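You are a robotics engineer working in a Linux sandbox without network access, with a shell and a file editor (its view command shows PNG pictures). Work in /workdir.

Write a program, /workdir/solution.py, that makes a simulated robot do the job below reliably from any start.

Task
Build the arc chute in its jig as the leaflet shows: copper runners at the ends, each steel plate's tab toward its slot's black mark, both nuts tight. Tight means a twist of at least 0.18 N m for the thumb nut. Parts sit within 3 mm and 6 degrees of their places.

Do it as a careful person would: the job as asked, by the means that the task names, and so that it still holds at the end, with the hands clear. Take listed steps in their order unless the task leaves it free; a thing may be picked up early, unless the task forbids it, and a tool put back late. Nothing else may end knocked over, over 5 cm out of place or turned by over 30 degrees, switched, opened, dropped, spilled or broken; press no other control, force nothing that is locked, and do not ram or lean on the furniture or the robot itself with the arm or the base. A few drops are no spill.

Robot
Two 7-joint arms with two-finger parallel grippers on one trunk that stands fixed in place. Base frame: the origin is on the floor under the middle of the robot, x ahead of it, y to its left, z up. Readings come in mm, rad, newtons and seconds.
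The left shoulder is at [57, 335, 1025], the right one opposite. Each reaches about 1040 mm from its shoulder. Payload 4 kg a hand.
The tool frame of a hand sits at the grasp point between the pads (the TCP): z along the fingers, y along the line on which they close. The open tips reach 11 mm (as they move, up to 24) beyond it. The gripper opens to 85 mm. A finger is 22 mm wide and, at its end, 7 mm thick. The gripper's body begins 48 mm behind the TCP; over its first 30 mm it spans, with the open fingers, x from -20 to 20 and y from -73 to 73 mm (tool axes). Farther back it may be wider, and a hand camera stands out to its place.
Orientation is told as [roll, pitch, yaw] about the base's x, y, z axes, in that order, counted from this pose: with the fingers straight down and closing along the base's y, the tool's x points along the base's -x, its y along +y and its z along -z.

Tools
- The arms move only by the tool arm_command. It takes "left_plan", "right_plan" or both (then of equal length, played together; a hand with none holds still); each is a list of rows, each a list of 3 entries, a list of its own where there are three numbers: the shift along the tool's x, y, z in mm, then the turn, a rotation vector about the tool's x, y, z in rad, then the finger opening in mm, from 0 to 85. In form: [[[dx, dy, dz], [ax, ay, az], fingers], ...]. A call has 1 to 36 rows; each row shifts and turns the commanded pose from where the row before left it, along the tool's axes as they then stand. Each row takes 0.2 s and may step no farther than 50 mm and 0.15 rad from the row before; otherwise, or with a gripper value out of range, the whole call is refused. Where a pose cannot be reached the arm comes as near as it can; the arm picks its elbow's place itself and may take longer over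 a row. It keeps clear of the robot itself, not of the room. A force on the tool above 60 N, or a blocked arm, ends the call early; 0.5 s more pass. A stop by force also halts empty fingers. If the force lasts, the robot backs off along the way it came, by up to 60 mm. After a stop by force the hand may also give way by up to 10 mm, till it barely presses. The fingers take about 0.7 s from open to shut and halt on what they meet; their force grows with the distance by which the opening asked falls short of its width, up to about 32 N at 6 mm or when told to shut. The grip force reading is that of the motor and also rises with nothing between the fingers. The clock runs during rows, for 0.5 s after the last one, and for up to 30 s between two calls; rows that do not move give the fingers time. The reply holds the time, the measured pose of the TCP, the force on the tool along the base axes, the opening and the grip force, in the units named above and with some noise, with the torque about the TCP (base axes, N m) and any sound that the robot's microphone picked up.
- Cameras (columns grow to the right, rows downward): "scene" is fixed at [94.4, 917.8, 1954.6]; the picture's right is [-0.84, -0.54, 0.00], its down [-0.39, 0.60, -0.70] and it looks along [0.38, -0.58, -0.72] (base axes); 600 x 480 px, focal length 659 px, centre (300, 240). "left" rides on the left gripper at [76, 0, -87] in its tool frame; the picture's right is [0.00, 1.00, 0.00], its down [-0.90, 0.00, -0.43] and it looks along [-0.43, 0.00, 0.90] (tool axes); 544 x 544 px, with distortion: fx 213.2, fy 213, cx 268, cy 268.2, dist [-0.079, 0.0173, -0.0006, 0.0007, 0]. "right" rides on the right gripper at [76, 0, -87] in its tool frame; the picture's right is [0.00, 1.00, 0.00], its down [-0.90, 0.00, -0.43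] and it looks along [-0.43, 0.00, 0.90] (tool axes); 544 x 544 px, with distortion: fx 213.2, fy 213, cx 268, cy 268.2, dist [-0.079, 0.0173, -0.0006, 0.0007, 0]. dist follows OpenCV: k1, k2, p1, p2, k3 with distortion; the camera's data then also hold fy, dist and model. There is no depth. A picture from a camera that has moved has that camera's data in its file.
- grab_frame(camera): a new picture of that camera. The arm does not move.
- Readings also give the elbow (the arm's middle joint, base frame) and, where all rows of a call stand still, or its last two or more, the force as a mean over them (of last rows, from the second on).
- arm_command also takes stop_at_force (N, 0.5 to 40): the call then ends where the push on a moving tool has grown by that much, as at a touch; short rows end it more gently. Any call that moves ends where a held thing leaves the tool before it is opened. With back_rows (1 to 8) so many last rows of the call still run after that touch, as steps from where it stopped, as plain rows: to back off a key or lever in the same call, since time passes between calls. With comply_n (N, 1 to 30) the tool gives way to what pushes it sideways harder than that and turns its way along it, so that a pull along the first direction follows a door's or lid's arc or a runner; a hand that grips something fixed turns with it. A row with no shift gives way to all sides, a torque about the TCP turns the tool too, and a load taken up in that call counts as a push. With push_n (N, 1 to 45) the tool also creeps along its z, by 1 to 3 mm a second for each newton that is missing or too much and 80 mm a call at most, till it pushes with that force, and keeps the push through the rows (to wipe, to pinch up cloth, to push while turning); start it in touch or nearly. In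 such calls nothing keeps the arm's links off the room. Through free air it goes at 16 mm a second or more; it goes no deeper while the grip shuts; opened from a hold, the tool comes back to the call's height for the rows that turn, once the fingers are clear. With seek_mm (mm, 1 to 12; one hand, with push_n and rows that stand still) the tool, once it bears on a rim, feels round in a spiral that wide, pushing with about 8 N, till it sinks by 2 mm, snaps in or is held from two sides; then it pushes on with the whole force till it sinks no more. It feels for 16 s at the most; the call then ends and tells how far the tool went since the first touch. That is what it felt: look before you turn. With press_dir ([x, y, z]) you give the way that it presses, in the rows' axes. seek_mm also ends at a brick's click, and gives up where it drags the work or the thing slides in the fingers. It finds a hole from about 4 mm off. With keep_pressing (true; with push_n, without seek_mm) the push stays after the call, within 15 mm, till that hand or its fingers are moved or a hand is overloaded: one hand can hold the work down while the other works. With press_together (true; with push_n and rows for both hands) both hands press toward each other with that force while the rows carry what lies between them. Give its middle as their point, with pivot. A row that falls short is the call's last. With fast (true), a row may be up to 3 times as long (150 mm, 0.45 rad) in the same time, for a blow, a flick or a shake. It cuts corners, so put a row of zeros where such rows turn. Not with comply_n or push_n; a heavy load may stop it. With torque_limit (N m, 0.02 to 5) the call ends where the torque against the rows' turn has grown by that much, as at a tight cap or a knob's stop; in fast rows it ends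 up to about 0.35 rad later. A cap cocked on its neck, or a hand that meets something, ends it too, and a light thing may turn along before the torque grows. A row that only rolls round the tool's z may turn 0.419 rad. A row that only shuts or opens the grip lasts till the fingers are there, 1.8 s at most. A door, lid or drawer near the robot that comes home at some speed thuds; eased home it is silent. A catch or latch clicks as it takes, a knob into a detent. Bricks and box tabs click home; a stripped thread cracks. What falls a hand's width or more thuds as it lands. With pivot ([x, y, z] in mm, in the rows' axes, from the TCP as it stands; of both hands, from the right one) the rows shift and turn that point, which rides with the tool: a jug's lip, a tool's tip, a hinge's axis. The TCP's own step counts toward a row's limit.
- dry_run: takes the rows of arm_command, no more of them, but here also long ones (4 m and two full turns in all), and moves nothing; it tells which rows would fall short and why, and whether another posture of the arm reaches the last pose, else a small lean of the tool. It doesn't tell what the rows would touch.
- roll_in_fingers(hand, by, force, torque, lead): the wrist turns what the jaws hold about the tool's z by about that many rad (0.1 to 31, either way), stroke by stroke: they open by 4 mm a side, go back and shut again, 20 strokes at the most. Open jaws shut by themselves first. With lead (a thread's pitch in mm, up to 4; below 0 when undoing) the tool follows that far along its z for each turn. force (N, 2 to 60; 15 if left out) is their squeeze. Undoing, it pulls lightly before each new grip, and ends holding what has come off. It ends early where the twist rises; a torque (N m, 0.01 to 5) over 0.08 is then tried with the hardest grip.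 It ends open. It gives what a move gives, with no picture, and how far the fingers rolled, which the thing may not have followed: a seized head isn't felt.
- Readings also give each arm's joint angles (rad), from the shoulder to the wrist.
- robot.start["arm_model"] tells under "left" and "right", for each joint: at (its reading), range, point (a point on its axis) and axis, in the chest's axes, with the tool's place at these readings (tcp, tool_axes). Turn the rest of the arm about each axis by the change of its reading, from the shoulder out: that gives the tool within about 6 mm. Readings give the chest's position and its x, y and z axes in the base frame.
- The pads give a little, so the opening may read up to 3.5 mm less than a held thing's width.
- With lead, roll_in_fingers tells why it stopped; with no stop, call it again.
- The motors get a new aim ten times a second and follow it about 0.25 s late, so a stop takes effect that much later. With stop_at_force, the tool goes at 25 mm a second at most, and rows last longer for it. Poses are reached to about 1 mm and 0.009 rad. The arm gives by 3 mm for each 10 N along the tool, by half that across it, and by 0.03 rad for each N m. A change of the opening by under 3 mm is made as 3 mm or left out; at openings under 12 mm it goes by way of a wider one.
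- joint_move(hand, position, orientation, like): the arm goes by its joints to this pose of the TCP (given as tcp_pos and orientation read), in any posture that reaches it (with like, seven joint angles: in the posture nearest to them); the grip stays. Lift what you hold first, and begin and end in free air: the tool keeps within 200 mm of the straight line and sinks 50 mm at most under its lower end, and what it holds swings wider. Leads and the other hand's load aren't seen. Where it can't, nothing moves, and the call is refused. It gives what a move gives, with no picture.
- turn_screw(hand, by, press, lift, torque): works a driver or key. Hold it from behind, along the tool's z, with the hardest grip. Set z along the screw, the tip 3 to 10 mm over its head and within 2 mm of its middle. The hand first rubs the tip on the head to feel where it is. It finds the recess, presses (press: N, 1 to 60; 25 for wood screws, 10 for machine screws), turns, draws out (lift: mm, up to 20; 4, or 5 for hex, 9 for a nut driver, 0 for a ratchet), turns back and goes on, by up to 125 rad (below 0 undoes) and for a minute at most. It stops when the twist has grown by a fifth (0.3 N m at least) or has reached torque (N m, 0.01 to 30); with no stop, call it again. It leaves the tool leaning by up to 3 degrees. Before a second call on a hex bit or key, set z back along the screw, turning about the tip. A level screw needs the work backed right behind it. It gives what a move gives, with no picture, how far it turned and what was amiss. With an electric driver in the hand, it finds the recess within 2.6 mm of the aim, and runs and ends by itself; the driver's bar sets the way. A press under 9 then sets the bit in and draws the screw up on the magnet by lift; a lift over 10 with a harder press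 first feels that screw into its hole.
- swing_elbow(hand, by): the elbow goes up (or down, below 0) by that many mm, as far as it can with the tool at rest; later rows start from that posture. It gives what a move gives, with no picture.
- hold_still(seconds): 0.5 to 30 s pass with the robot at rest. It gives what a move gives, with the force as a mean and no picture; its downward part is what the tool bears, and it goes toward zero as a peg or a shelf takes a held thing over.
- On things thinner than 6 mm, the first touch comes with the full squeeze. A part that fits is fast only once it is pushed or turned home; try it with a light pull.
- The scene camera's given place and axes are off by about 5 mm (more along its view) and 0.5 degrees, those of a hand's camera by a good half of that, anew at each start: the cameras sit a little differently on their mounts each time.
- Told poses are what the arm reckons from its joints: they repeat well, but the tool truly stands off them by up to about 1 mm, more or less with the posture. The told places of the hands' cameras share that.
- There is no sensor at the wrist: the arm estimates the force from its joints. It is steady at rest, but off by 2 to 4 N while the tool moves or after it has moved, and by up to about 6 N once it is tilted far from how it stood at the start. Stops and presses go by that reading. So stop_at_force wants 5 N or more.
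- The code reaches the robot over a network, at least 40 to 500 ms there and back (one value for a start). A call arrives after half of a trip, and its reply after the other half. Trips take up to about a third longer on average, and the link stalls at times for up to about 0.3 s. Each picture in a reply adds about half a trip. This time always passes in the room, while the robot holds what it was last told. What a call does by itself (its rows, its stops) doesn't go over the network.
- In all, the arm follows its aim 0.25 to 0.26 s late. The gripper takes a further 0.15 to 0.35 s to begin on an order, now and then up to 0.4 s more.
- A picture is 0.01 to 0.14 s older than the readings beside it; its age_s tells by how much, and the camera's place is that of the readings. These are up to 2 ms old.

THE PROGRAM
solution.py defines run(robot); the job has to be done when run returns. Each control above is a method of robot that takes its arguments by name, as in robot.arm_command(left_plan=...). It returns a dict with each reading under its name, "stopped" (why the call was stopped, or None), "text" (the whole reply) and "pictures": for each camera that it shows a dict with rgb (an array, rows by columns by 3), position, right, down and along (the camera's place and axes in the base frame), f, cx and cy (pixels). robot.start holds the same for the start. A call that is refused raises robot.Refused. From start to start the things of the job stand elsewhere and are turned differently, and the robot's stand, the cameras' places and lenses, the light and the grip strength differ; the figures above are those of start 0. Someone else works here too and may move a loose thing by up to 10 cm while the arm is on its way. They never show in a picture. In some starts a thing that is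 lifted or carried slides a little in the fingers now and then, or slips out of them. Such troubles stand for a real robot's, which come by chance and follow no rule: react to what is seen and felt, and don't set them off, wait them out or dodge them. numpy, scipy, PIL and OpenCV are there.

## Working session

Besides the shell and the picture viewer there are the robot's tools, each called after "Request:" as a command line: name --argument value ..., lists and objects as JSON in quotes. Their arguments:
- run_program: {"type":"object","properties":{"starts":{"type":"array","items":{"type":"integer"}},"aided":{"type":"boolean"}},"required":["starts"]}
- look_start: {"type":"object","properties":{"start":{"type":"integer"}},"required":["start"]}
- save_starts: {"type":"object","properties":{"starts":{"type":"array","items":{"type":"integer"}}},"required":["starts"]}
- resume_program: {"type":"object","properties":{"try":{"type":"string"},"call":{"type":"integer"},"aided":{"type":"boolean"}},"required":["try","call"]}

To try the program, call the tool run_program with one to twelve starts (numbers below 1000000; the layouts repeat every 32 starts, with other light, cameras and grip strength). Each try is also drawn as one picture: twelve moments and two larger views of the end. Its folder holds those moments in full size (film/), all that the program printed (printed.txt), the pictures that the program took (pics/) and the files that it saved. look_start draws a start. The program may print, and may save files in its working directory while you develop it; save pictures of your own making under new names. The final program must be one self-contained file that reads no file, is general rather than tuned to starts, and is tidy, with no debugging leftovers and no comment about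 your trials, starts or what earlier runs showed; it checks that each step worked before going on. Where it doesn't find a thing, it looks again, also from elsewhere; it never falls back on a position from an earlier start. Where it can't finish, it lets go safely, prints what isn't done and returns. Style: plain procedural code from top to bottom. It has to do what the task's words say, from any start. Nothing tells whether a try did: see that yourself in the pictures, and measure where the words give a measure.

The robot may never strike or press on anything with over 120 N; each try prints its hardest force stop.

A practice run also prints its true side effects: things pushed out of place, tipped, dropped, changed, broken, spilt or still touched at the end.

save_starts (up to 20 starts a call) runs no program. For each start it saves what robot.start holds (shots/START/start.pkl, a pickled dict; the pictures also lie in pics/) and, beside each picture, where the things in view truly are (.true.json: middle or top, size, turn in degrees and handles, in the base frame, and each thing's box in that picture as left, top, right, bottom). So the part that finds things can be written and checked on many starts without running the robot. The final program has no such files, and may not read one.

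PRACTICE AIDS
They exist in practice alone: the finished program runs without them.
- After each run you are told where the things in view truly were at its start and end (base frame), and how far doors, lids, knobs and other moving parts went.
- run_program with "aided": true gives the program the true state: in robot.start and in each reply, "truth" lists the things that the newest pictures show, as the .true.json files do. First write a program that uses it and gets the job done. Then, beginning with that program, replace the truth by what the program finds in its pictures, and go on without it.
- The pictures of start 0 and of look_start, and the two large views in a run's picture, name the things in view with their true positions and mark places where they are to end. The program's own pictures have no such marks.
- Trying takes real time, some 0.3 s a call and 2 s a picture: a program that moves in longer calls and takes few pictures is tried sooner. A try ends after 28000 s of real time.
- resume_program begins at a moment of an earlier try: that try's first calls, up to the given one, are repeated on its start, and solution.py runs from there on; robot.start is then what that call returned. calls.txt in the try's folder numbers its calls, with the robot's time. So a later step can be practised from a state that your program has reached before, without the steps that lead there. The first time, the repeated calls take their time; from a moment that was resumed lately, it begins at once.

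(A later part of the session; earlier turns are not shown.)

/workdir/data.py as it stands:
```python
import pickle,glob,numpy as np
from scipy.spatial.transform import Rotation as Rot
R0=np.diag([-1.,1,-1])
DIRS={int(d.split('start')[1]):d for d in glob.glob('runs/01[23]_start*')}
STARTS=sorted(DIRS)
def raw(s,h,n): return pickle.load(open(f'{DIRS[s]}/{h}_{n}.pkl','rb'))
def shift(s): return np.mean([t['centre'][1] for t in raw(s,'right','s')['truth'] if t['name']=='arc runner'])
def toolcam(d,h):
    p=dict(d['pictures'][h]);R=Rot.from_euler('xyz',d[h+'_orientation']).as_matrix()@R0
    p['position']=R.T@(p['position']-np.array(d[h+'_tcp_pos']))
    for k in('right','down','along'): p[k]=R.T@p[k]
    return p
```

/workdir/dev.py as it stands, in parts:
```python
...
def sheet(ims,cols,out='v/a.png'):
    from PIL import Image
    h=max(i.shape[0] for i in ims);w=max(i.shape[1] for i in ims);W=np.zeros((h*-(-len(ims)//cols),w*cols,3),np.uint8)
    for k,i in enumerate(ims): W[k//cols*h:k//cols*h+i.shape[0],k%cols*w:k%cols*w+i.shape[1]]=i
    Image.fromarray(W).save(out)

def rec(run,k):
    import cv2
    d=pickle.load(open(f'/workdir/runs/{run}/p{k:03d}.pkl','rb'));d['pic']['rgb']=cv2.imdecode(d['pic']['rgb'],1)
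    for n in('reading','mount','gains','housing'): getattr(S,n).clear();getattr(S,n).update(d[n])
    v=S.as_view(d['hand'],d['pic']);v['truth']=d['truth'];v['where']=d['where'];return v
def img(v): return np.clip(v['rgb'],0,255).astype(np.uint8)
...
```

```bash
cd /workdir; cat src/c_find.py src/d_move.py
```

```text
# ---------------------------------------------------------------- finding things

LIGHT, DARK, RED, YELLOW, BLUE = (1, 1, 1), (-1, -1, -1), (2, -1, -1), (1, 0.4, -0.8), (-1, -1, 1)
CELL = 2.5
GRID = np.stack(np.meshgrid(np.arange(400, 1200, CELL), np.arange(-800, 800, CELL), indexing="ij"), axis=-1)
HOUSING = outline([rectangle(28, 96, HOUSING_TOP), [(18, -69.5, HOUSING_TOP), (-18, -69.5, HOUSING_TOP)],
                   [(-18, 69.5, HOUSING_TOP), (18, 69.5, HOUSING_TOP)]], LIGHT, step=2.0)


def edges_of(kind):
    length, width, height = SIZE[kind]
    if kind == "jig":
        return [HOUSING]
    if kind == "rack":
        return [outline([rectangle(length / 2, width / 2, RACK_FLOOR)], BLUE)]
    if kind == "nut":
        return [outline([ring(0, 0, height, 13.3)], YELLOW), outline([ring(0, 0, height, 2.8, -1)], YELLOW)]
    rim, holes = {"hood": (RED, LIGHT), "filter": (YELLOW, LIGHT), "grille": (DARK, LIGHT)}[kind]
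    return [outline([rectangle(length / 2, width / 2, height)], rim),
            outline([ring(x, 0, height, 3.6, -1) for x in (STUD, -STUD)], holes)]


def pad_edges(width):
    """The light strips on the finger pads' sides, in the tool frame."""
    lines = []
    for side in (1, -1):
        inner, outer, tip = side * (width / 2 + 1.75), side * (width / 2 + 7), tip_reach(width)
        lines += [[(11, inner, tip - 7), (11, inner, tip - 34)][::side],
                  [(11, outer, tip - 34), (11, outer, tip - 14)][::side],
                  [(11, inner + side, tip - 37.2), (11, outer - side, tip - 37.2)][::side]]
    return outline(lines, LIGHT, step=1.0)


def calibrate(views, jig):
    """Finds how a camera sits on its hand from the finger pads and the housing; returns the housing's pose."""
    hand = views[0]["hand"]
    told = mount[hand]
    pads = [pad_edges(view["width"]) for view in views]

    def sights(values):
        camera, housing = inv(told @ pose(*values[:6])), jig @ pose(*values[6:8], 0, values[8])
        return ([(view, camera @ inv(view["tool"]) @ housing, HOUSING) for view in views]
                + [(view, camera, edges) for view, edges in zip(views, pads)])

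    values, share = fit(sights, np.zeros(9), [4, 4, 4, 0.4, 0.4, 0.4, 20, 20, 5], (12, 8, 5, 3, 2), masked=False)
    LOG("calibrate", hand, values, share)  #dev
    if share < 0.6:
        raise Unfinished(f"the {hand} camera could not make out the housing")
    mount[hand] = told @ pose(*values[:6])
    return jig @ pose(*values[6:8], 0, values[8])


def from_above(views, height):
    """Maps of the bench at this height, one for each kind of colour, each cell from the nearest camera."""
    points = np.dstack([GRID, np.full(GRID.shape[:2], BENCH + height)])
    rgb, nearest = np.zeros(points.shape, np.float32), np.full(GRID.shape[:2], np.inf)
    for view in views:
        local = placed(inv(eye(view)), points)
        better = in_sight(view, local) & (norm(local, axis=2) < nearest)
        rgb[better], nearest[better] = sampled(view["rgb"], pixels(view, local[better])), norm(local[better], axis=1)
    return {kind: cells & (nearest < np.inf) for kind, cells in kinds(rgb).items()} | {"seen": nearest < np.inf}


def patterns(kind, x, y):
    """Where, in a thing's own frame, its colour should show and where the bench should."""
    if kind == "nut":
        return np.hypot(x, y) < 11, abs(np.hypot(x, y) - 25) < 5
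    if kind == "leaflet":
        x = x + SIZE[kind][0] / 2
        return (abs(y) < 208) & (x > 0) & (x < 25), (abs(y) < 245) & (x < 12) & (x > -20) & ((x < 0) | (abs(y) > 215))
    beyond = np.maximum(abs(x) - SIZE[kind][0] / 2, abs(y) - SIZE[kind][1] / 2)
    solid = (beyond > -7) | (abs(x) > 72) | (kind != "hood")
    return (beyond < 0) & solid, (beyond > 3) & (beyond < 22)


def find(views, kind, count=1, near=None):
    """Rough poses of the best matches for a kind of thing; near limits the search to round a place."""
    maps = from_above(views, {"jig": 20, "rack": RACK_FLOOR, "leaflet": 0}.get(kind, 0.8 * SIZE[kind][2]))
    own = maps[kind].astype(np.float32)
    bare = maps["bench"] + np.float32(0.4) * ~maps["seen"] - own * (kind == "nut")
    half = int(np.hypot(*SIZE[kind][:2]) / 2 / CELL) + 16
    x, y = np.mgrid[-half:half + 1, -half:half + 1] * CELL
    best, turn = np.zeros(own.shape), np.zeros(own.shape)
    for yaw in {"nut": [0], "leaflet": range(-45, 46, 3)}.get(kind, range(-90, 90, 3)):
        cos, sin = np.cos(np.radians(yaw)), np.sin(np.radians(yaw))
        inner, outer = patterns(kind, x * cos + y * sin, y * cos - x * sin)
        score = cv2.filter2D(own, -1, inner / inner.sum()) * cv2.filter2D(bare, -1, outer / outer.sum())
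        turn[score > best], best = yaw, np.maximum(best, score)
    if near is not None:
        best *= norm(GRID - near[:2, 3], axis=2) < 140
    found = []
    while len(found) < count and best.max() > 0.42:
        cell = np.unravel_index(best.argmax(), best.shape)
        found.append(pose(*GRID[cell], BENCH, turn[cell]))
        LOG("find", kind, found[-1], best.max())  #dev
        best *= norm(GRID - GRID[cell], axis=2) > max(SIZE[kind]) * 0.8
    return found


def refine(view, kind, rough, reaches=(8, 4, 2)):
    """The exact pose of a thing that lies level near a rough pose, or None if it isn't there."""
    camera, edges = inv(eye(view)), edges_of(kind)
    values, share = fit(lambda v: [(view, camera @ rough @ pose(v[0], v[1], 0, v[2]), part) for part in edges],
                        np.zeros(3), [20, 20, 0.01 if kind == "nut" else 10], reaches)
    LOG("refine", kind, values, share)  #dev
    return rough @ pose(values[0], values[1], 0, values[2]) if share > 0.5 else None


def measure_held(view, hand, held, edges):
    """A held part's pose in the tool frame, for it may have slid between the pads; None if it can't be made out."""
    camera = inv(eye(view)) @ housing[view["hand"]] @ inv(housing[hand]) @ tool(hand) @ held
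    pad = pose(*placed(inv(held), (0, 0, 13)))

    def slid(values):
        return pad @ pose(values[0], 0, values[1], pitch=values[2]) @ inv(pad)

    def contrast(values):
        frame = camera @ slid(values)
        steps = [edge_steps(view, frame, part, np.array([-0.7, 0.7]))[2].max(axis=1) for part in edges]
        return sum(np.sqrt(np.clip(step, 0, 40)).mean() for step in steps) - 0.005 * norm(values)

    start = max(itertools.product(np.arange(-9, 10, 1.5), np.arange(-14, 5, 2), np.arange(-20, 21, 2)), key=contrast)
    values, share = fit(lambda trial: [(view, camera @ slid(trial), part) for part in edges], start, [3, 3, 3], (3, 1.5))
    LOG("measure", start, contrast(start), values, share, tool(hand) @ held @ slid(values))  #dev
    return held @ slid(values) if share > 0.45 else None


def plate_outline(tab):
    """The outline of a splitter plate, whose tab is at +x, or of a runner (tab 0) in its own x-z plane."""
    top = [(22, 62), (20, 62), (20, 78), (6, 78), (6, 62)] if tab else [(22, 62), (7, 62), (7, 78), (-7, 78), (-7, 62)]
    foot = [(-12.5, 0), (5, 35), (12.5, 0)] if tab else []
    return [(x, 0, z) for x, z in [(-22, 62), (-22, 0), *foot, (22, 0), *top, (-22, 62)]]


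def top_lines(view, slot, tab, offsets):
    """How plainly the bright upper edges of a plate with its tab to this side show, at offsets across its slot."""
    lines = [(-5, 5, 78), (10, 19, 62), (-19, -10, 62)] if tab == 0 else [(8 * tab, 18 * tab, 78), (0, -19 * tab, 62)]
    strengths = []
    for start, end, height in lines:
        x, y, aside = np.meshgrid(np.linspace(start, end, 6), np.asarray(offsets) * height / 78, [-3, 0, 3])
        light = colour_at(view, placed(slot, np.stack([x, y + aside, np.full(x.shape, height)], -1))).max(axis=-1)
        strengths.append(np.median(light[..., 1] - np.maximum(light[..., 0], light[..., 2]), axis=1))
    return np.min(strengths, axis=0)


def read_rack(view, rack):
    """Lists the plates in a rack, each as its slot's pose and the side of its tab (0 for a runner)."""
    plates, offsets = [], np.arange(-3.5, 3.6, 0.5)
    for place in RACK_SLOTS:
        slot = rack @ pose(0, place, RACK_FLOOR)
        strength, tab = max((top_lines(view, slot, tab, offsets).max(), tab) for tab in (-1, 0, 1))
        LOG("rack", place, [top_lines(view, slot, tab, offsets).max() for tab in (-1, 0, 1)])  #dev
        plates.append((slot, tab))
    return plates


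def read_marks(view, jig):
    """For each slot the side of its black mark (1 away from the robot); 0 for the runners' end slots."""
    x, y = np.meshgrid([-25.5, 25.5], SLOTS[1:-1])
    near, far = colour_at(view, placed(jig, np.dstack([x, y, np.full(x.shape, HOUSING_TOP)]))).sum(axis=2).T
    LOG("marks", near / far)  #dev
    if np.any(np.minimum(near, far) > 0.75 * np.maximum(near, far)):
        raise Unfinished("the slots' marks could not be read")
    return [0, *np.sign(near - far).astype(int), 0]


# ---------------------------------------------------------------- moving

def move(robot, hand, *targets, width=None, step=35.0, rest=0, **guard):
    """Sets the fingers, then takes the hand through these poses. Tells whether it got there without a stop."""
    still = [[0, 0, 0], [0, 0, 0]]
    rows, last = [still] * (width is not None), aim[hand]
    opening[hand] = opening[hand] if width is None else width
    for target in targets:
        start = last
        turn = Rotation.from_matrix(start[:3, :3].T @ target[:3, :3]).magnitude()
        count = int(max(norm(target[:3, 3] - start[:3, 3]) / step, turn / 0.14)) + 1
        for k in range(1, count + 1):
            change = inv(last) @ between(start, target, k / count)
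            rows.append([change[:3, 3].tolist(), Rotation.from_matrix(change[:3, :3]).as_rotvec().tolist()])
            last = last @ change
    rows = [[*row, float(opening[hand])] for row in rows + [still] * rest]
    for first in range(0, len(rows), 36):
        reading.update(robot.arm_command(**{hand + "_plan": rows[first:first + 36]}, **guard))
        if reading["stopped"]:
            break
    # The rows are relative, so the tally of the commanded pose is drawn toward the measured one.
    aim[hand] = between(last, tool(hand), 1.0 if reading["stopped"] else 0.6)
    return not reading["stopped"]


def grip(robot, hand, width):
    move(robot, hand, width=width)


def check_hold(hand):
    if opening[hand] == 0 and reading[hand + "_width"] < 0.9:
        raise Lost


def reach_for(robot, hand, *targets, **options):
    """A move through free air, which has to arrive, with the part still in the fingers if there is one."""
    for _ in range(2):
        arrived = move(robot, hand, *targets, **options)
        check_hold(hand)
        if not arrived:
            raise Unfinished(f"the {hand} arm was stopped on its way: {reading['stopped']}")
        if norm(tool(hand)[:3, 3] - targets[-1][:3, 3]) < 1.5:
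            return
        targets = targets[-1:]
    if norm(tool(hand)[:3, 3] - targets[-1][:3, 3]) > 8:
        raise Unfinished(f"the {hand} arm fell short of its aim")


def stretch(hand, target):
    """The way from the shoulder to the wrist for this pose of the tool."""
    return placed(target, (0, 0, -310)) - reading["chest position"] - np.array([57, 335 * SIDE[hand], 0])


def attitude(hand, target):
    """Azimuth and lean of a tool pose, the azimuth counted the way round that this wrist can turn."""
    middle = -45 * SIDE[hand]
    return np.array([middle + wrapped(heading(target) - middle), np.degrees(np.arcsin(target[2, 0]))])


def reachable(hand, target):
    arm = stretch(hand, target)
    twist = attitude(hand, target)[0] - np.degrees(np.arctan2(arm[1], arm[0]))
    return 300 < norm(arm) < REACH and abs(twist) < 155


def drawn_in(hand, target):
    """This pose, shifted level toward the shoulder as far as the reach demands."""
    arm = stretch(hand, target)
    spare = min(np.sqrt(REACH ** 2 - arm[2] ** 2) / norm(arm[:2]) - 1, 0)
    return pose(*spare * arm[:2]) @ target


def travel(robot, hand, target, hanging=25.0, **options):
    """Goes up, over everything on the bench and down to the target; hanging is how far the load reaches down."""
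    height = CARRY + hanging
    start, end = (raised(frame, max(height - frame[2, 3], 0)) for frame in (aim[hand], target))
    ends = [np.r_[min(frame[0, 3], 740), frame[1:3, 3], attitude(hand, frame)] for frame in (start, end)]
    count = int(max(abs(ends[1] - ends[0]) / [140, 140, 140, 30, 30])) + 1
    way = [drawn_in(hand, leaning(*values)) for values in np.linspace(*ends, count + 1)]
    far = norm(target[:2, 3] - start[:2, 3]) > 120 or count > 1
    reach_for(robot, hand, start, *(way if far else []), end, target, **options)


def park(robot, hand):
    """Takes the empty hand to its place for looking over its half of the bench."""
    travel(robot, hand, leaning(510, 270 * SIDE[hand], BENCH + 340, 0, 25), width=85)


def survey(robot, *wanted):
    """Looks over the bench with both hands and notes where these kinds of things lie."""
    for hand in SIDE:
        park(robot, hand)
    views = [look(robot, hand) for hand in SIDE]
    for kind in wanted:
        things[kind] = find(views, kind, 2 if kind in ("rack", "nut") else 1)
    return views


# ---------------------------------------------------------------- keeping clear

def hand_points(width):
    """Points on the outside of a hand, in the tool frame."""
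    tip, half = tip_reach(width), width / 2
    blocks = [((-11, 0, 11), (half, half + 7), (tip,)), ((-11, 0, 11), (half, half + 13.5), (tip - 6, tip - 20, tip - 37)),
              ((-20, 20), (half + 31,), (-30, -55, -78)), ((-58, -28), (0, 35), (-85, -123)),
              ((63, 100), (0, 25), (-85, -118, -165)), ((-42, 0, 42), (0, 42), (-170, -240))]
    points = np.array([point for block in blocks for point in itertools.product(*block)])
    return np.vstack([points, points * [1, -1, 1]])


def clearance(points, ignoring=None):
    """The least distance from these points to the things on the bench."""
    least = np.inf
    for kind, frames in things.items():
        for frame in frames:
            if frame is ignoring:
                continue
            local = placed(inv(frame), points)
            for x, y, z in BULK.get(kind, [SIZE[kind]]):
                beyond = np.abs(local) - [x / 2, y / 2, z]
                distance = norm(np.maximum(beyond, 0), axis=1) + np.minimum(beyond.max(axis=1), 0)
                if kind == "leaflet":
                    distance = np.maximum(distance, 0.45 * local[:, 2] - 0.89 * (local[:, 0] + x / 2))
                least = min(least, distance.min())
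    return least


BULK = {"jig": [(84, 260, 25), (56, 192, STUD_TIP)], "rack": [(59, 184, 8), (52, 146, 24)]}


def bare_bench(views, points):
    """Which of these places show bare bench, with some room round them."""
    room = distance_transform_edt(from_above(views, 0)["bench"]) * CELL
    return map_coordinates(room, ((points[..., :2] - GRID[0, 0]) / CELL).reshape(-1, 2).T, order=0).reshape(points.shape[:-1])
```

```bash
cd /workdir; cat src/e_plates.py src/f_stack.py src/y_run.py src/z_dev.py; cat dev.py rep.py
```

```text
# ---------------------------------------------------------------- runners and plates

PLATE_HANG = 82.0


def pinch(plate, tab, azimuth, lean):
    """The tool pose that holds a plate by its tab, or a runner by the shoulder that stays clear of the stud."""
    return leaning(*placed(plate, (11, 0, 69) if tab else (-12, 0, 57)), azimuth, lean) @ pose(z=-13)


def watch(robot, hand):
    """Sets a hand where its camera looks along the housing."""
    side = SIDE[hand]
    travel(robot, hand, housing[hand] @ leaning(-25, 170 * side, 155, -90 * side, 57), width=85)


def take_plate(robot, hand, slot, tab):
    """Draws a plate from its rack and returns its pose in the tool frame."""
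    plate = slot @ pose(yaw=180 * (tab < 0))
    hold = pinch(plate, tab, heading(slot), 30)
    travel(robot, hand, raised(hold, 40), width=12)
    move(robot, hand, hold, step=5, stop_at_force=10)
    grip(robot, hand, 0)
    held = inv(tool(hand)) @ plate
    reach_for(robot, hand, raised(aim[hand], 30), step=10)
    return held


def turning_spot(hand, views):
    """A bare place where a plate can stand while the hand swings over it."""
    side = SIDE[hand]
    wish = placed(housing[hand], (-110, 190 * side, 0))
    places = np.array([(x, y, BENCH) for x in range(520, 800, 15) for y in range(-600, 601, 15)])
    places = places[bare_bench(views, places) > 42]
    for place in sorted(places, key=lambda place: norm(place - wish)):
        holds = [pinch(pose(*place, yaw), 1, -90 * side, lean) for yaw in (90, -90) for lean in (30, -30)]
        if (side * place[1] > side * wish[1] - 130 and all(reachable(hand, raised(hold, 140)) for hold in holds)
                and clearance(np.vstack([placed(hold, hand_points(6)) for hold in holds])) > 15):
            return place
    raise Unfinished("there is no free place on the bench for turning a plate")


def turn_plate(robot, hand, held, place):
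    """Stands the held plate on the bench and grips it from the other side, so that it can be turned round."""
    azimuth = -90 * SIDE[hand]
    plate = pose(*place, azimuth + 180 * (held[0, 0] < 0))
    travel(robot, hand, raised(plate, 22) @ inv(held), PLATE_HANG)
    move(robot, hand, raised(plate, -3) @ inv(held), step=2, stop_at_force=6)
    LOG("stand", (tool(hand) @ held)[:3, 3] - place)  #dev
    check_hold(hand)
    grip(robot, hand, 6)
    reach_for(robot, hand, *(pinch(plate, 1, azimuth, lean) for lean in np.linspace(30, -30, 10)))
    grip(robot, hand, 0)
    return inv(tool(hand)) @ plate


def insert_plate(robot, hand, held, place, tab):
    """Lowers the held plate into a slot and lets it slide home."""
    seat = housing[hand] @ pose(0, place, SLOT_FLOOR, 180 * (tab < 0))
    shown = housing[hand] @ pose(0, 0, CARRY - BENCH, 180 * (tab < 0))
    lines = plate_outline(tab)
    edges = outline([lines[:-5], lines[-2:]] if tab else [lines[:6]], step=2.0)
    for _ in range(4):
        travel(robot, hand, shown @ inv(held), PLATE_HANG)
        measured = measure_held(look(robot, OTHER[hand]), hand, held, [edges])
        held = held if measured is None else measured
        reach_for(robot, hand, raised(seat, CARRY - seat[2, 3]) @ inv(held), raised(seat, 50) @ inv(held), step=20)
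        entered = move(robot, hand, raised(seat, 17) @ inv(held), step=3, stop_at_force=8)
        check_hold(hand)
        if entered or (tool(hand) @ held)[2, 3] < seat[2, 3] + 27:
            grip(robot, hand, 6)
            reach_for(robot, hand, raised(aim[hand], 30), raised(aim[hand], 70), step=15)
            view = look(robot, OTHER[hand])
            LOG("seated", top_lines(view, housing[OTHER[hand]] @ pose(0, place, SLOT_FLOOR), tab, np.arange(-6, 6.1, 1)))  #dev
            return
    raise Unfinished("a plate would not enter its slot")


def fit_plates(robot, stock, marks, views):
    """Puts in the runners, then the plates whose marks face the robot, then the others."""
    spots, watcher = {}, None
    for tab, hands in ((0, ("right", "left")), (-1, ("left", "right")), (1, ("right", "left"))):
        places = [place for place, mark in zip(SLOTS, marks) if mark == tab]
        for hand in hands:
            side = SIDE[hand]
            for slot, found in [plate for plate in stock[hand] if (plate[1] == 0) == (tab == 0)][:len(places)]:
                place = max(places, key=lambda place: side * place)
                places.remove(place)
                stock[hand] = [plate for plate in stock[hand] if plate[0] is not slot]
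                if watcher != OTHER[hand]:
                    watcher = OTHER[hand]
                    watch(robot, watcher)
                try:
                    held = take_plate(robot, hand, slot, found)
                    if found != tab:
                        if hand not in spots:
                            spots[hand] = turning_spot(hand, views)
                        held = turn_plate(robot, hand, held, spots[hand])
                    insert_plate(robot, hand, held, place, tab)
                except Lost:
                    LOG("LOST", tool(hand))
                    grip(robot, hand, 12)
                    reach_for(robot, hand, raised(aim[hand], 60))
                    look(robot, hand)
                    look(robot, OTHER[hand])
                    views = survey(robot, "hood", "filter", "grille", "nut")
                    spots, watcher = {}, None
        if places:
            raise Unfinished("there are too few plates in the racks")


# ---------------------------------------------------------------- hood, filter and grille

SEAT = {"hood": 53.0, "filter": 92.0, "grille": 100.0}  # heights of the seated parts' undersides
NUT_SEAT = 112.0
LOOSE = ("hood", "filter", "grille", "nut", "leaflet")


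def clasp(kind, part, azimuth, lean):
    """The tool pose that holds a level part across its width, the pads ending above its underside."""
    tip, angle = tip_reach(SIZE[kind][1]), np.radians(lean)
    height = {"hood": 21, "nut": 2}.get(kind, 1) + tip * np.cos(angle) + 11 * np.sin(angle)
    return pose(*part[:3, 3], azimuth) @ leaning((6 - tip) * np.sin(angle), 0, height, 0, lean)


def over_studs(hand, kind, along):
    """Where this hand holds a part before it lowers it; along is the part's place along the housing."""
    spot = housing[hand] @ pose(0, along, CARRY - BENCH, -90 * SIDE[hand])
    if kind != "nut":
        return spot
    return pose(*spot[:3, 3], np.degrees(np.arctan2(spot[1, 3] - 335 * SIDE[hand], spot[0, 3] - 57)))


def plan_grip(kind, part, along):
    """The best way to grip a part, and whether it can go from there straight to its place; None if there is none."""
    if kind == "nut":
        ways = itertools.product(SIDE, range(-180, 180, 10), range(20, 56, 5), [0], [0])
    else:
        ways = itertools.product(SIDE, (0, 180), range(20, 56, 5), (0, 10, -10, 20, -20), (0, 25, -25, 50, -50))
    best, least = None, np.inf
    for hand, turn, lean, skew, offset in ways:
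        hold = clasp(kind, part @ pose(offset), heading(part) + turn + skew, lean)
        target = over_studs(hand, kind, along)
        direct = abs(skew) + abs(offset) == 0 and lean < 50 and reachable(hand, clasp(kind, target, heading(target), lean))
        cost = 0.3 * abs(lean - 34) + abs(skew) + 0.3 * abs(offset) + 30 * (not direct) + norm(stretch(hand, hold)) / 100
        if cost > least or not reachable(hand, hold) or not reachable(hand, raised(hold, CARRY - BENCH)):
            continue
        span = SIZE[kind][1] / np.cos(np.radians(skew)) + 22 * np.tan(np.radians(abs(skew)))
        for margin in (11, 7, 4):
            width = min(span + 2 * margin, 85)
            points = np.vstack([placed(raised(hold, up), hand_points(width)) for up in (0, 20, 50, 100)])
            total = cost + 0.3 * (11 - margin) + 5 * max(7 - clearance(points, part), 0)
            if total < least:
                least, best = total, dict(hand=hand, turn=turn + skew, lean=lean, offset=offset, width=width, direct=direct)
    LOG("plan", kind, part, least, best)  #dev
    return best


def free_place(hand, kind, held, along, views):
    """A pose on the bare bench where this hand can lay a part so that it can be gripped well."""
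    length, width, _ = SIZE[kind]
    footprint = [(x, y, 0) for x in np.linspace(-length, length, 9) / 2 for y in (-width / 2, 0, width / 2)]
    places = [pose(x, y, BENCH, yaw * SIDE[hand])
              for x in range(540, 800, 20) for y in range(-560, 561, 20) for yaw in (-90, -60, -30, 0)]
    room = bare_bench(views, np.array([placed(place, footprint) for place in places])).min(axis=1)
    for place in sorted(itertools.compress(places, room > 20), key=lambda place: abs(place[1, 3] - housing[hand][1, 3])):
        hold = place @ inv(held)
        if reachable(hand, raised(hold, CARRY - BENCH)) and clearance(placed(hold, hand_points(85))) > 8:
            plan = plan_grip(kind, place, along)
            if plan and plan["direct"]:
                return place
    raise Unfinished(f"there is no free place on the bench for the {kind}")


def lay_down(robot, hand, kind, held, place):
    travel(robot, hand, raised(place, 25) @ inv(held), hanging(held, kind))
    move(robot, hand, raised(place, -2) @ inv(held), step=3, stop_at_force=8)
    grip(robot, hand, SIZE[kind][1] + 14)
    reach_for(robot, hand, raised(aim[hand], 60))


def hanging(held, kind):
    return norm(held[:3, 3])


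def take(robot, kind, along):
    """Picks up a part of this kind, first moving it if it lies awkwardly. Returns the hand and the part's pose in it."""
    for _ in range(8):
        views = survey(robot, *LOOSE)
        if not things[kind]:
            continue
        part = max(things[kind], key=lambda frame: along * frame[1, 3])
        plan = plan_grip(kind, part, along)
        if plan is None:
            raise Unfinished(f"the {kind} lies out of reach")
        hand = plan["hand"]

        def hold_on(frame):
            return clasp(kind, frame @ pose(plan["offset"]), heading(frame) + plan["turn"], plan["lean"])

        travel(robot, hand, raised(hold_on(part), 115), width=85, rest=1)
        part = refine(look(robot, hand), kind, part, (14, 8, 4, 2))
        if part is None:
            continue
        reach_for(robot, hand, raised(hold_on(part), 45), width=plan["width"], step=20)
        if not move(robot, hand, hold_on(part), step=5, stop_at_force=8):
            continue
        grip(robot, hand, 0)
        if abs(reading[hand + "_width"] + 1 - SIZE[kind][1]) > 3.5:
            grip(robot, hand, plan["width"])
            continue
        square = wrapped(plan["turn"], 180) * (kind != "nut")
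        held = inv(tool(hand)) @ pose(*(part @ pose(plan["offset"]))[:3, 3], heading(hold_on(part)))
        held = held @ pose(-plan["offset"] * np.cos(np.radians(plan["turn"] - square)))
        things[kind] = []
        reach_for(robot, hand, raised(aim[hand], 30), step=10)
        if plan["direct"]:
            return hand, held
        lay_down(robot, hand, kind, held, free_place(hand, kind, held, along, views))
    raise Unfinished(f"the {kind} could not be found or picked up")


def thread(robot, hand, kind, held, along):
    """Feeds the held part on to the studs. Returns its pose in the hand and its pose over the studs."""
    spot = over_studs(hand, kind, along)
    travel(robot, hand, spot @ inv(held), hanging(held, kind), rest=1)
    for miss in (0, 0, 1.2, 1.2j, -1.2, -1.2j, 2 + 2j, 2 - 2j, -2 - 2j, -2 + 2j):
        measured = measure_held(look(robot, hand), hand, held, edges_of(kind))
        held = held if measured is None else measured
        above = spot @ pose(miss.real, miss.imag)
        reach_for(robot, hand, raised(above, -4) @ inv(held), raised(above, -9) @ inv(held), step=4)
        move(robot, hand, raised(above, -26) @ inv(held), step=1.5, stop_at_force=6)
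        check_hold(hand)
        LOG("entered", kind, miss, tool(hand) @ held)  #dev
        if (tool(hand) @ held)[2, 3] < BENCH + STUD_TIP - 4:
            return held, above
        reach_for(robot, hand, spot @ inv(held), step=10, rest=1)
    raise Unfinished(f"the {kind} would not go over the studs")


def stack(robot, kind):
    """Sets the hood, the filter or the grille on the studs."""
    for _ in range(4):
        try:
            hand, held = take(robot, kind, 0)
            held, above = thread(robot, hand, kind, held, 0)
        except Lost:
            LOG("LOST", kind)  #dev
            continue
        seat = raised(above, BENCH + SEAT[kind] - above[2, 3])
        move(robot, hand, raised(seat, 0.5) @ inv(held), step=4, stop_at_force=12)
        LOG("down", kind, tool(hand) @ held)  #dev
        grip(robot, hand, 72)
        reach_for(robot, hand, raised(aim[hand], 80), step=20, rest=1)
        refine(look(robot, hand), kind, seat, (4, 2))
        return
    raise Unfinished(f"the {kind} kept slipping from the fingers")


# ---------------------------------------------------------------- thumb nuts

def start_nut(robot, screwing):
    """Sets a nut on the stud on this hand's side."""
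    along = STUD * SIDE[screwing]
    for _ in range(4):
        try:
            hand, held = take(robot, "nut", along)
            thread(robot, hand, "nut", held, along)
        except Lost:
            LOG("LOST", "nut")  #dev
            continue
        grip(robot, hand, 40)
        reach_for(robot, hand, raised(aim[hand], 50), step=20)
        look(robot, hand)  #dev
        return
    raise Unfinished("a nut kept slipping from the fingers")


def tighten(robot, hand):
    """Runs a nut down stroke by stroke until the wrist is wound up by its twist."""
    park(robot, OTHER[hand])
    spot = over_studs(hand, "nut", STUD * SIDE[hand])
    turns = heading(spot) + np.linspace(60, -60, 17)
    lean = next(lean for lean in range(20, 50, 3) if all(reachable(hand, clasp("nut", spot, turn, lean)) for turn in turns))
    height, tight = BENCH + STUD_TIP - 7, 0
    travel(robot, hand, raised(clasp("nut", spot, turns[0], lean), 15), width=40)
    reach_for(robot, hand, clasp("nut", raised(spot, height - spot[2, 3]), turns[0], lean), step=6)

    def twist():
        values = []
        for _ in range(6):
            reading.update(robot.hold_still(seconds=0.5))
            values.append([reading[hand + "_wrist_torque"][2], np.radians(heading(tool(hand))) / 0.03])
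        return np.mean(values, axis=0), np.std(values, axis=0)

    for stroke in range(30):
        nut = raised(spot, height - spot[2, 3])
        move(robot, hand, *(clasp("nut", raised(nut, -0.02 * k), turn, lean) for k, turn in enumerate(turns[1:])), width=0)
        check_hold(hand)
        if stroke in (3, 10, 27, 28, 29):
            wound, sd = twist()
            force = reading[hand + "_finger_force"]
            grip(robot, hand, 38)
            LOG("stroke", stroke, lean, wound - twist()[0], sd, force)
        height = max(height - 1 / 3, BENCH + NUT_SEAT)
        nut = raised(spot, height - spot[2, 3])
        reach_for(robot, hand, *(clasp("nut", nut, turn, lean) for turn in turns[-2::-1]), width=38)
    reach_for(robot, hand, raised(aim[hand], 50), step=20)
    look(robot, hand)


# ---------------------------------------------------------------- the job

def prepare(robot):
    """Finds the things, calibrates both cameras, and reads the slots' marks and the racks."""
    reading.update(robot.start)
    for hand, side in SIDE.items():
        reading.update(robot.joint_move(hand=hand, position=[510, 270 * side, BENCH + 340],
                                        orientation=[0, np.radians(25), np.pi], like=[0.1, 0.4, 0, 1.4, 0, 0.9, 0]))
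        aim[hand], opening[hand] = tool(hand), 85
    views = survey(robot, *SIZE)
    if not things["jig"] or len(things["rack"]) < 2:
        raise Unfinished("the jig and its racks were not found")
    stock = {}
    for (hand, side), wide in zip(SIDE.items(), views):
        rack = max(things["rack"], key=lambda frame: side * frame[1, 3])
        close = []
        for spot, width in (((-35, 0, 165, 0, 35), 85), ((-10, 20 * side, 165, -90 * side, 35), 85),
                            ((-25, 170 * side, 155, -90 * side, 57), 30)):
            travel(robot, hand, things["jig"][0] @ leaning(*spot), width=width, rest=1)
            close.append(look(robot, hand))
        housing[hand] = calibrate(close + [wide], things["jig"][0])
        marks = read_marks(close[1], housing[hand])
        travel(robot, hand, rack @ leaning(-50, 0, 160, 0, 30), width=85, rest=1)
        rack = refine(look(robot, hand), "rack", rack)
        travel(robot, hand, rack @ leaning(-40, 150 * side, 175, 0, 30), rest=1)
        stock[hand] = read_rack(look(robot, hand), rack)[::side]
        LOG("stock", hand, rack, housing[hand], [tab for _, tab in stock[hand]])  #dev
    return stock, marks, views


def run(robot):
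    try:
        stock, marks, views = prepare(robot)
        fit_plates(robot, stock, marks, views)
        for kind in SEAT:
            stack(robot, kind)
        for hand in SIDE:
            start_nut(robot, hand)
        for hand in SIDE:
            tighten(robot, hand)
        survey(robot)
    except Unfinished as trouble:
        print("Not done:", trouble)
        LOG("UNFINISHED", trouble)  #dev


import pickle as _pk, traceback as _tb
_F = {}
def _fmt(a):
    if isinstance(a, np.ndarray) and a.shape == (4, 4):
        return "<%.1f %.1f %.1f | %.1f %.1f %.1f>" % (*a[:3, 3], *Rotation.from_matrix(a[:3, :3]).as_euler("ZYX", degrees=True))
    if isinstance(a, (float, np.floating)): return "%.2f" % a
    if isinstance(a, (list, tuple, np.ndarray)): return "[" + " ".join(_fmt(x) for x in a) + "]"
    return str(a)
def LOG(*a):
    if "f" in _F: print("#", *[_fmt(x) for x in a], file=_F["f"], flush=True)
    elif _F.get("echo"): print("#", *[_fmt(x) for x in a])
class _Rec:
    def __init__(s, robot): s.r = robot; s.start = robot.start; s.Refused = robot.Refused; s.n = 0; s.k = 0
    def __getattr__(s, name):
        def call(**k):
            r = getattr(s.r, name)(**k); s.n += 1
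            st = [f.name for f in _tb.extract_stack()[:-1]]; st = st[st.index("run") + 2:] if "run" in st else st
            st = ">".join(x for x in st if x not in ("move", "look", "<listcomp>"))
            if name == "grab_frame":
                h = k["camera"]; p = dict(r["pictures"][h]); p["rgb"] = cv2.imencode(".png", p["rgb"])[1]
                _pk.dump(dict(pic=p, hand=h, truth=r.get("truth"), reading={a: b for a, b in reading.items() if a not in ("pictures", "truth", "arm_model")},
                              mount=dict(mount), gains=dict(gains), housing=dict(housing), where=st), open(f"p{s.k:03d}.pkl", "wb"))
                print(s.n, f"PIC p{s.k:03d}", h, st, file=_F["f"], flush=True); s.k += 1
            else:
                h = k.get("hand") or ("left" if "left_plan" in k else "right")
                if h + "_tcp_pos" in r and name != "hold_still":
                    o = np.degrees(r[h + "_orientation"]); T = pose(*r[h + "_tcp_pos"], o[2], o[1], o[0]) @ pose(pitch=180)
                    print(s.n, "t%.0f" % r["clock"], h[0], st, _fmt(T), "w", r[h + "_width"], "F", r[h + "_ft_force"], "Tz", r[h + "_wrist_torque"][2], r.get("heard") or "", "STOP " + r["stopped"][:90] if r["stopped"] else "", file=_F["f"], flush=True)
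            return r
        return call
_run = run
def run(robot):
    _F["f"] = open("log.txt", "w")
    try: _run(_Rec(robot))
    except Exception: print(_tb.format_exc()[-300:]); LOG(_tb.format_exc())
import glob,types,sys
import data
from data import *
def load():
    m=types.ModuleType('sol');exec(compile(''.join(open(f).read() for f in sorted(glob.glob('/workdir/src/[a-z]_*.py'))),'sol','exec'),m.__dict__);return m
S=load()
np.set_printoptions(precision=2,suppress=True,linewidth=200)
def view(d,h=None):
    h=h or list(d['pictures'])[0]
    S.reading.update({k:v for k,v in d.items() if k!='pictures'});return S.as_view(h,d['pictures'][h])
def views(s):
    S.mount.clear();S.gains.clear()
    return {h:{n:view(raw(s,h,n),h) for n in('s','r','j0','j1','w')} for h in('left','right')}
def draw(v,frame,edges,sc=3,crop=None,col=(255,0,255),im=None):
    import cv2
    at=S.pixels(v,S.placed(frame,edges[0]))
    if im is None: im=cv2.resize(np.clip(v['rgb'],0,255).astype(np.uint8),None,fx=sc,fy=sc,interpolation=cv2.INTER_CUBIC)
    for a,ok in zip(at,S.in_sight(v,S.placed(frame,edges[0]))): cv2.circle(im,tuple(int(round((c+.5)*sc-.5)) for c in a),1,col if ok else (255,255,0),-1)
    if crop:
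        c=at.mean(0);x,y=[int(np.clip(k-crop/2,0,544-crop)*sc) for k in c];im=im[y:y+crop*sc,x:x+crop*sc]
    return im
def sheet(ims,cols,out='v/a.png'):
    from PIL import Image
    h=max(i.shape[0] for i in ims);w=max(i.shape[1] for i in ims);W=np.zeros((h*-(-len(ims)//cols),w*cols,3),np.uint8)
    for k,i in enumerate(ims): W[k//cols*h:k//cols*h+i.shape[0],k%cols*w:k%cols*w+i.shape[1]]=i
    Image.fromarray(W).save(out)

def rec(run,k):
    import cv2
    d=pickle.load(open(f'/workdir/runs/{run}/p{k:03d}.pkl','rb'));d['pic']['rgb']=cv2.imdecode(d['pic']['rgb'],1)
    for n in('reading','mount','gains','housing'): getattr(S,n).clear();getattr(S,n).update(d[n])
    v=S.as_view(d['hand'],d['pic']);v['truth']=d['truth'];v['where']=d['where'];return v
def img(v): return np.clip(v['rgb'],0,255).astype(np.uint8)
S._F['echo']=1
import sys,glob,re,pickle
for d in sorted(glob.glob(f'/workdir/runs/{sys.argv[1]}_start*'),key=lambda d:int(d.split('start')[1])):
    L=open(d+'/log.txt').read().split('\n');out=[];last=''
    for l in L:
        if l[:1].isdigit() and 'PIC' not in l: last=l
        short=lambda l:re.sub(r' F \[.*?STOP.*?\): ',' STOP ',l).replace('fit_plates>','').replace('>reach_for','')[:125]
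        if 'STOP' in l and not re.search(r'turn_plate <.*force on|start_nut>thread <.*force on',l): out.append(short(l))
        m=re.match(r'# measure \[.*?\] \S+ \[(.*?)\] (\S+)',l)
        if m and (max(abs(float(x)) for x in m.group(1).split())>3 or float(m.group(2))<.6): out.append(f'{last.split()[0]} {last.split()[3].split(">")[1]} slid [{m.group(1)}] {m.group(2)}')
        if re.match(r'# (UNFIN|Traceback|NOTE)|\w+Error',l): out.append(last.split()[0]+' '+l[:200])
        if l.startswith('# stand') and abs(float(l.split()[-1][:-1]))>2: out.append(last.split()[0]+' '+l)
        if l.startswith('# entered') and l.split()[3]!='0': out.append(l)
        if l.startswith('# plan') and 'False' in l: out.append(re.sub(r"np\.\w+|[{}'():]",'',l))
        if l.startswith('# refine') and (float(l.split()[-1])<.52): out.append(l)
    print('==',d.split('/')[-1],last.split()[:2],' '.join(re.findall(r'stroke \d+ \d+ \[(\S+ \S+)\]','\n'.join(L))).replace('0.','.') if 's' in sys.argv[2:] else '')
    for o in out: print('  ',o)
```

```bash
cd /workdir; ls runs | tr '\n' ' ' | cut -c1-1500; echo; for d in runs/01[4-7]_start*; do grep -B3 "left the tool\|no longer\|slipped" $d/log.txt | grep -v "^#\|PIC" | sed -e 's/ F \[.*Tz [-0-9.]*//' -e 's/fit_plates>//' -e 's/STOP.*/STOP/' | awk -v d=$(basename $d) '{print d, $0}' | cut -c1-150 | tail -n 40 | grep -B1 STOP | grep -v "^--"; done | head -70
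```

```text
003_start0 004_start0 005_start0 006_start0 007_start0 008_start0 009_start0 010_start0 011_start0 012_start0 012_start1 012_start10 012_start11 012_start2 012_start3 012_start4 012_start5 012_start6 012_start7 012_start8 012_start9 013_start12 013_start16 013_start17 013_start18 013_start19 013_start20 013_start24 013_start26 013_start27 013_start28 013_start29 013_start30 014_start0 014_start17 015_start17 016_start0 017_start1 017_start12 017_start17 017_start19 017_start2 017_start20 017_start26 017_start29 017_start30 017_start5 017_start8 017_start9 

015_start17 54 t124 l take_plate>grip <753.7 112.8 825.1 | -0.6 -29.9 -179.9> w 2.4  
015_start17 55 t126 l take_plate>reach_for <753.9 112.8 855.5 | -0.6 -29.9 180.0> w 0.0  STOP
016_start0 134 t312 l take_plate>grip <753.6 323.7 825.6 | -0.3 -29.9 179.8> w 2.3  
016_start0 135 t313 l take_plate>reach_for <753.7 324.2 855.0 | -0.3 -29.9 179.8> w 0.0  STOP
017_start1 33 t82 r take_plate>reach_for <730.5 -296.1 842.9 | -0.1 -29.9 -179.9> w 2.4  
017_start1 34 t86 r insert_plate>travel>reach_for <710.5 5.5 962.8 | -0.0 -30.1 179.7> w 0.0 thud STOP
017_start1 252 t591 r stack>take>reach_for <624.9 -278.2 794.6 | 90.5 -34.8 180.0> w 52.0  
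017_start1 253 t594 r stack>thread>travel>reach_for <633.5 -251.2 906.2 | 90.5 -35.2 -179.8> w 0.0 thud STOP
017_start17 59 t147 l turn_plate>grip <580.2 72.4 819.9 | -90.0 30.1 179.8> w 2.4  
017_start17 60 t149 l insert_plate>travel>reach_for <589.6 59.1 963.1 | -97.0 30.2 -179.9> w 0.0 thud STOP
017_start17 100 t248 l insert_plate>reach_for <706.6 -85.9 881.3 | -179.9 30.8 -179.8> w 2.4  
017_start17 101 t250 l insert_plate <706.6 -85.6 873.3 | -179.9 30.7 -179.9> w 2.4  STOP
017_start17 102 t251 l insert_plate>travel>reach_for <706.1 -87.3 961.9 | -179.9 30.8 -179.8> w 0.0  STOP
017_start20 64 t158 l take_plate>reach_for <754.3 214.7 855.2 | -0.1 -30.0 179.8> w 2.5  
017_start20 65 t161 l turn_plate>travel>reach_for <675.0 208.4 963.6 | -69.2 -30.0 179.9> w 0.0 thud STOP
017_start29 164 t403 r take_plate>reach_for <753.0 -234.5 855.4 | 0.0 -30.0 179.9> w 2.5  
017_start29 165 t405 r insert_plate>travel>reach_for <734.2 -123.7 963.1 | 0.1 -29.9 179.7> w 0.0 thud STOP
017_start29 211 t500 r take_plate>grip <753.6 -322.3 825.7 | 0.2 -30.1 179.8> w 2.5  
017_start29 212 t502 r take_plate>reach_for <754.4 -322.2 855.1 | 0.1 -30.1 179.9> w 0.0  STOP
017_start30 119 t284 l take_plate>reach_for <755.3 301.6 856.5 | -0.0 -30.0 -179.9> w 2.5  
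017_start30 120 t286 l turn_plate>travel>reach_for <688.4 257.2 963.2 | -35.8 -29.8 -179.7> w 0.0 thud STOP
017_start30 132 t313 l take_plate>grip <754.8 322.6 826.0 | -0.2 -30.2 -179.9> w 2.5  
017_start30 133 t314 l take_plate>reach_for <755.3 323.4 856.0 | -0.2 -30.2 -179.9> w 0.0  STOP
017_start30 259 t574 l stack>take>reach_for <550.9 2.2 793.6 | -81.9 -35.0 179.8> w 56.0  
017_start30 260 t576 l stack>thread>travel>reach_for <551.1 1.9 906.4 | -82.0 -34.9 -179.8> w 45.2 thud STOP
```

```bash
cd /workdir; grep PIC runs/017_start8/log.txt | head -16; python3 - <<'E'
from dev import *
import cv2
ims=[]
for k in (3,4,5,6):
    v=rec('017_start8',k); print(v['where'])
    ims.append(cv2.resize(img(v)[60:400,100:440],None,fx=2,fy=2,interpolation=cv2.INTER_CUBIC))
sheet(ims,2)
print([t for t in v['truth'] if 'plate' in str(t.get('name'))][:1] if isinstance(v['truth'],list) else str(v['truth'])[:600])
E
```

```text
5 PIC p000 left prepare>survey
6 PIC p001 right prepare>survey
8 PIC p002 left prepare
10 PIC p003 left prepare
12 PIC p004 left prepare
14 PIC p005 left prepare
16 PIC p006 left prepare
18 PIC p007 right prepare
20 PIC p008 right prepare
22 PIC p009 right prepare
24 PIC p010 right prepare
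26 PIC p011 right prepare
34 PIC p012 left fit_plates>insert_plate
39 PIC p013 left fit_plates>insert_plate
47 PIC p014 right fit_plates>insert_plate
52 PIC p015 right fit_plates>insert_plate
prepare
prepare
prepare
prepare
[{'name': 'splitter plate', 'centre': [750.0, 323.0, 784.0], 'size': [2.0, 44.0, 78.0], 'yaw': -90.0, 'tilt': 2, 'foot_top_z': [745.0, 823.0]}]
```

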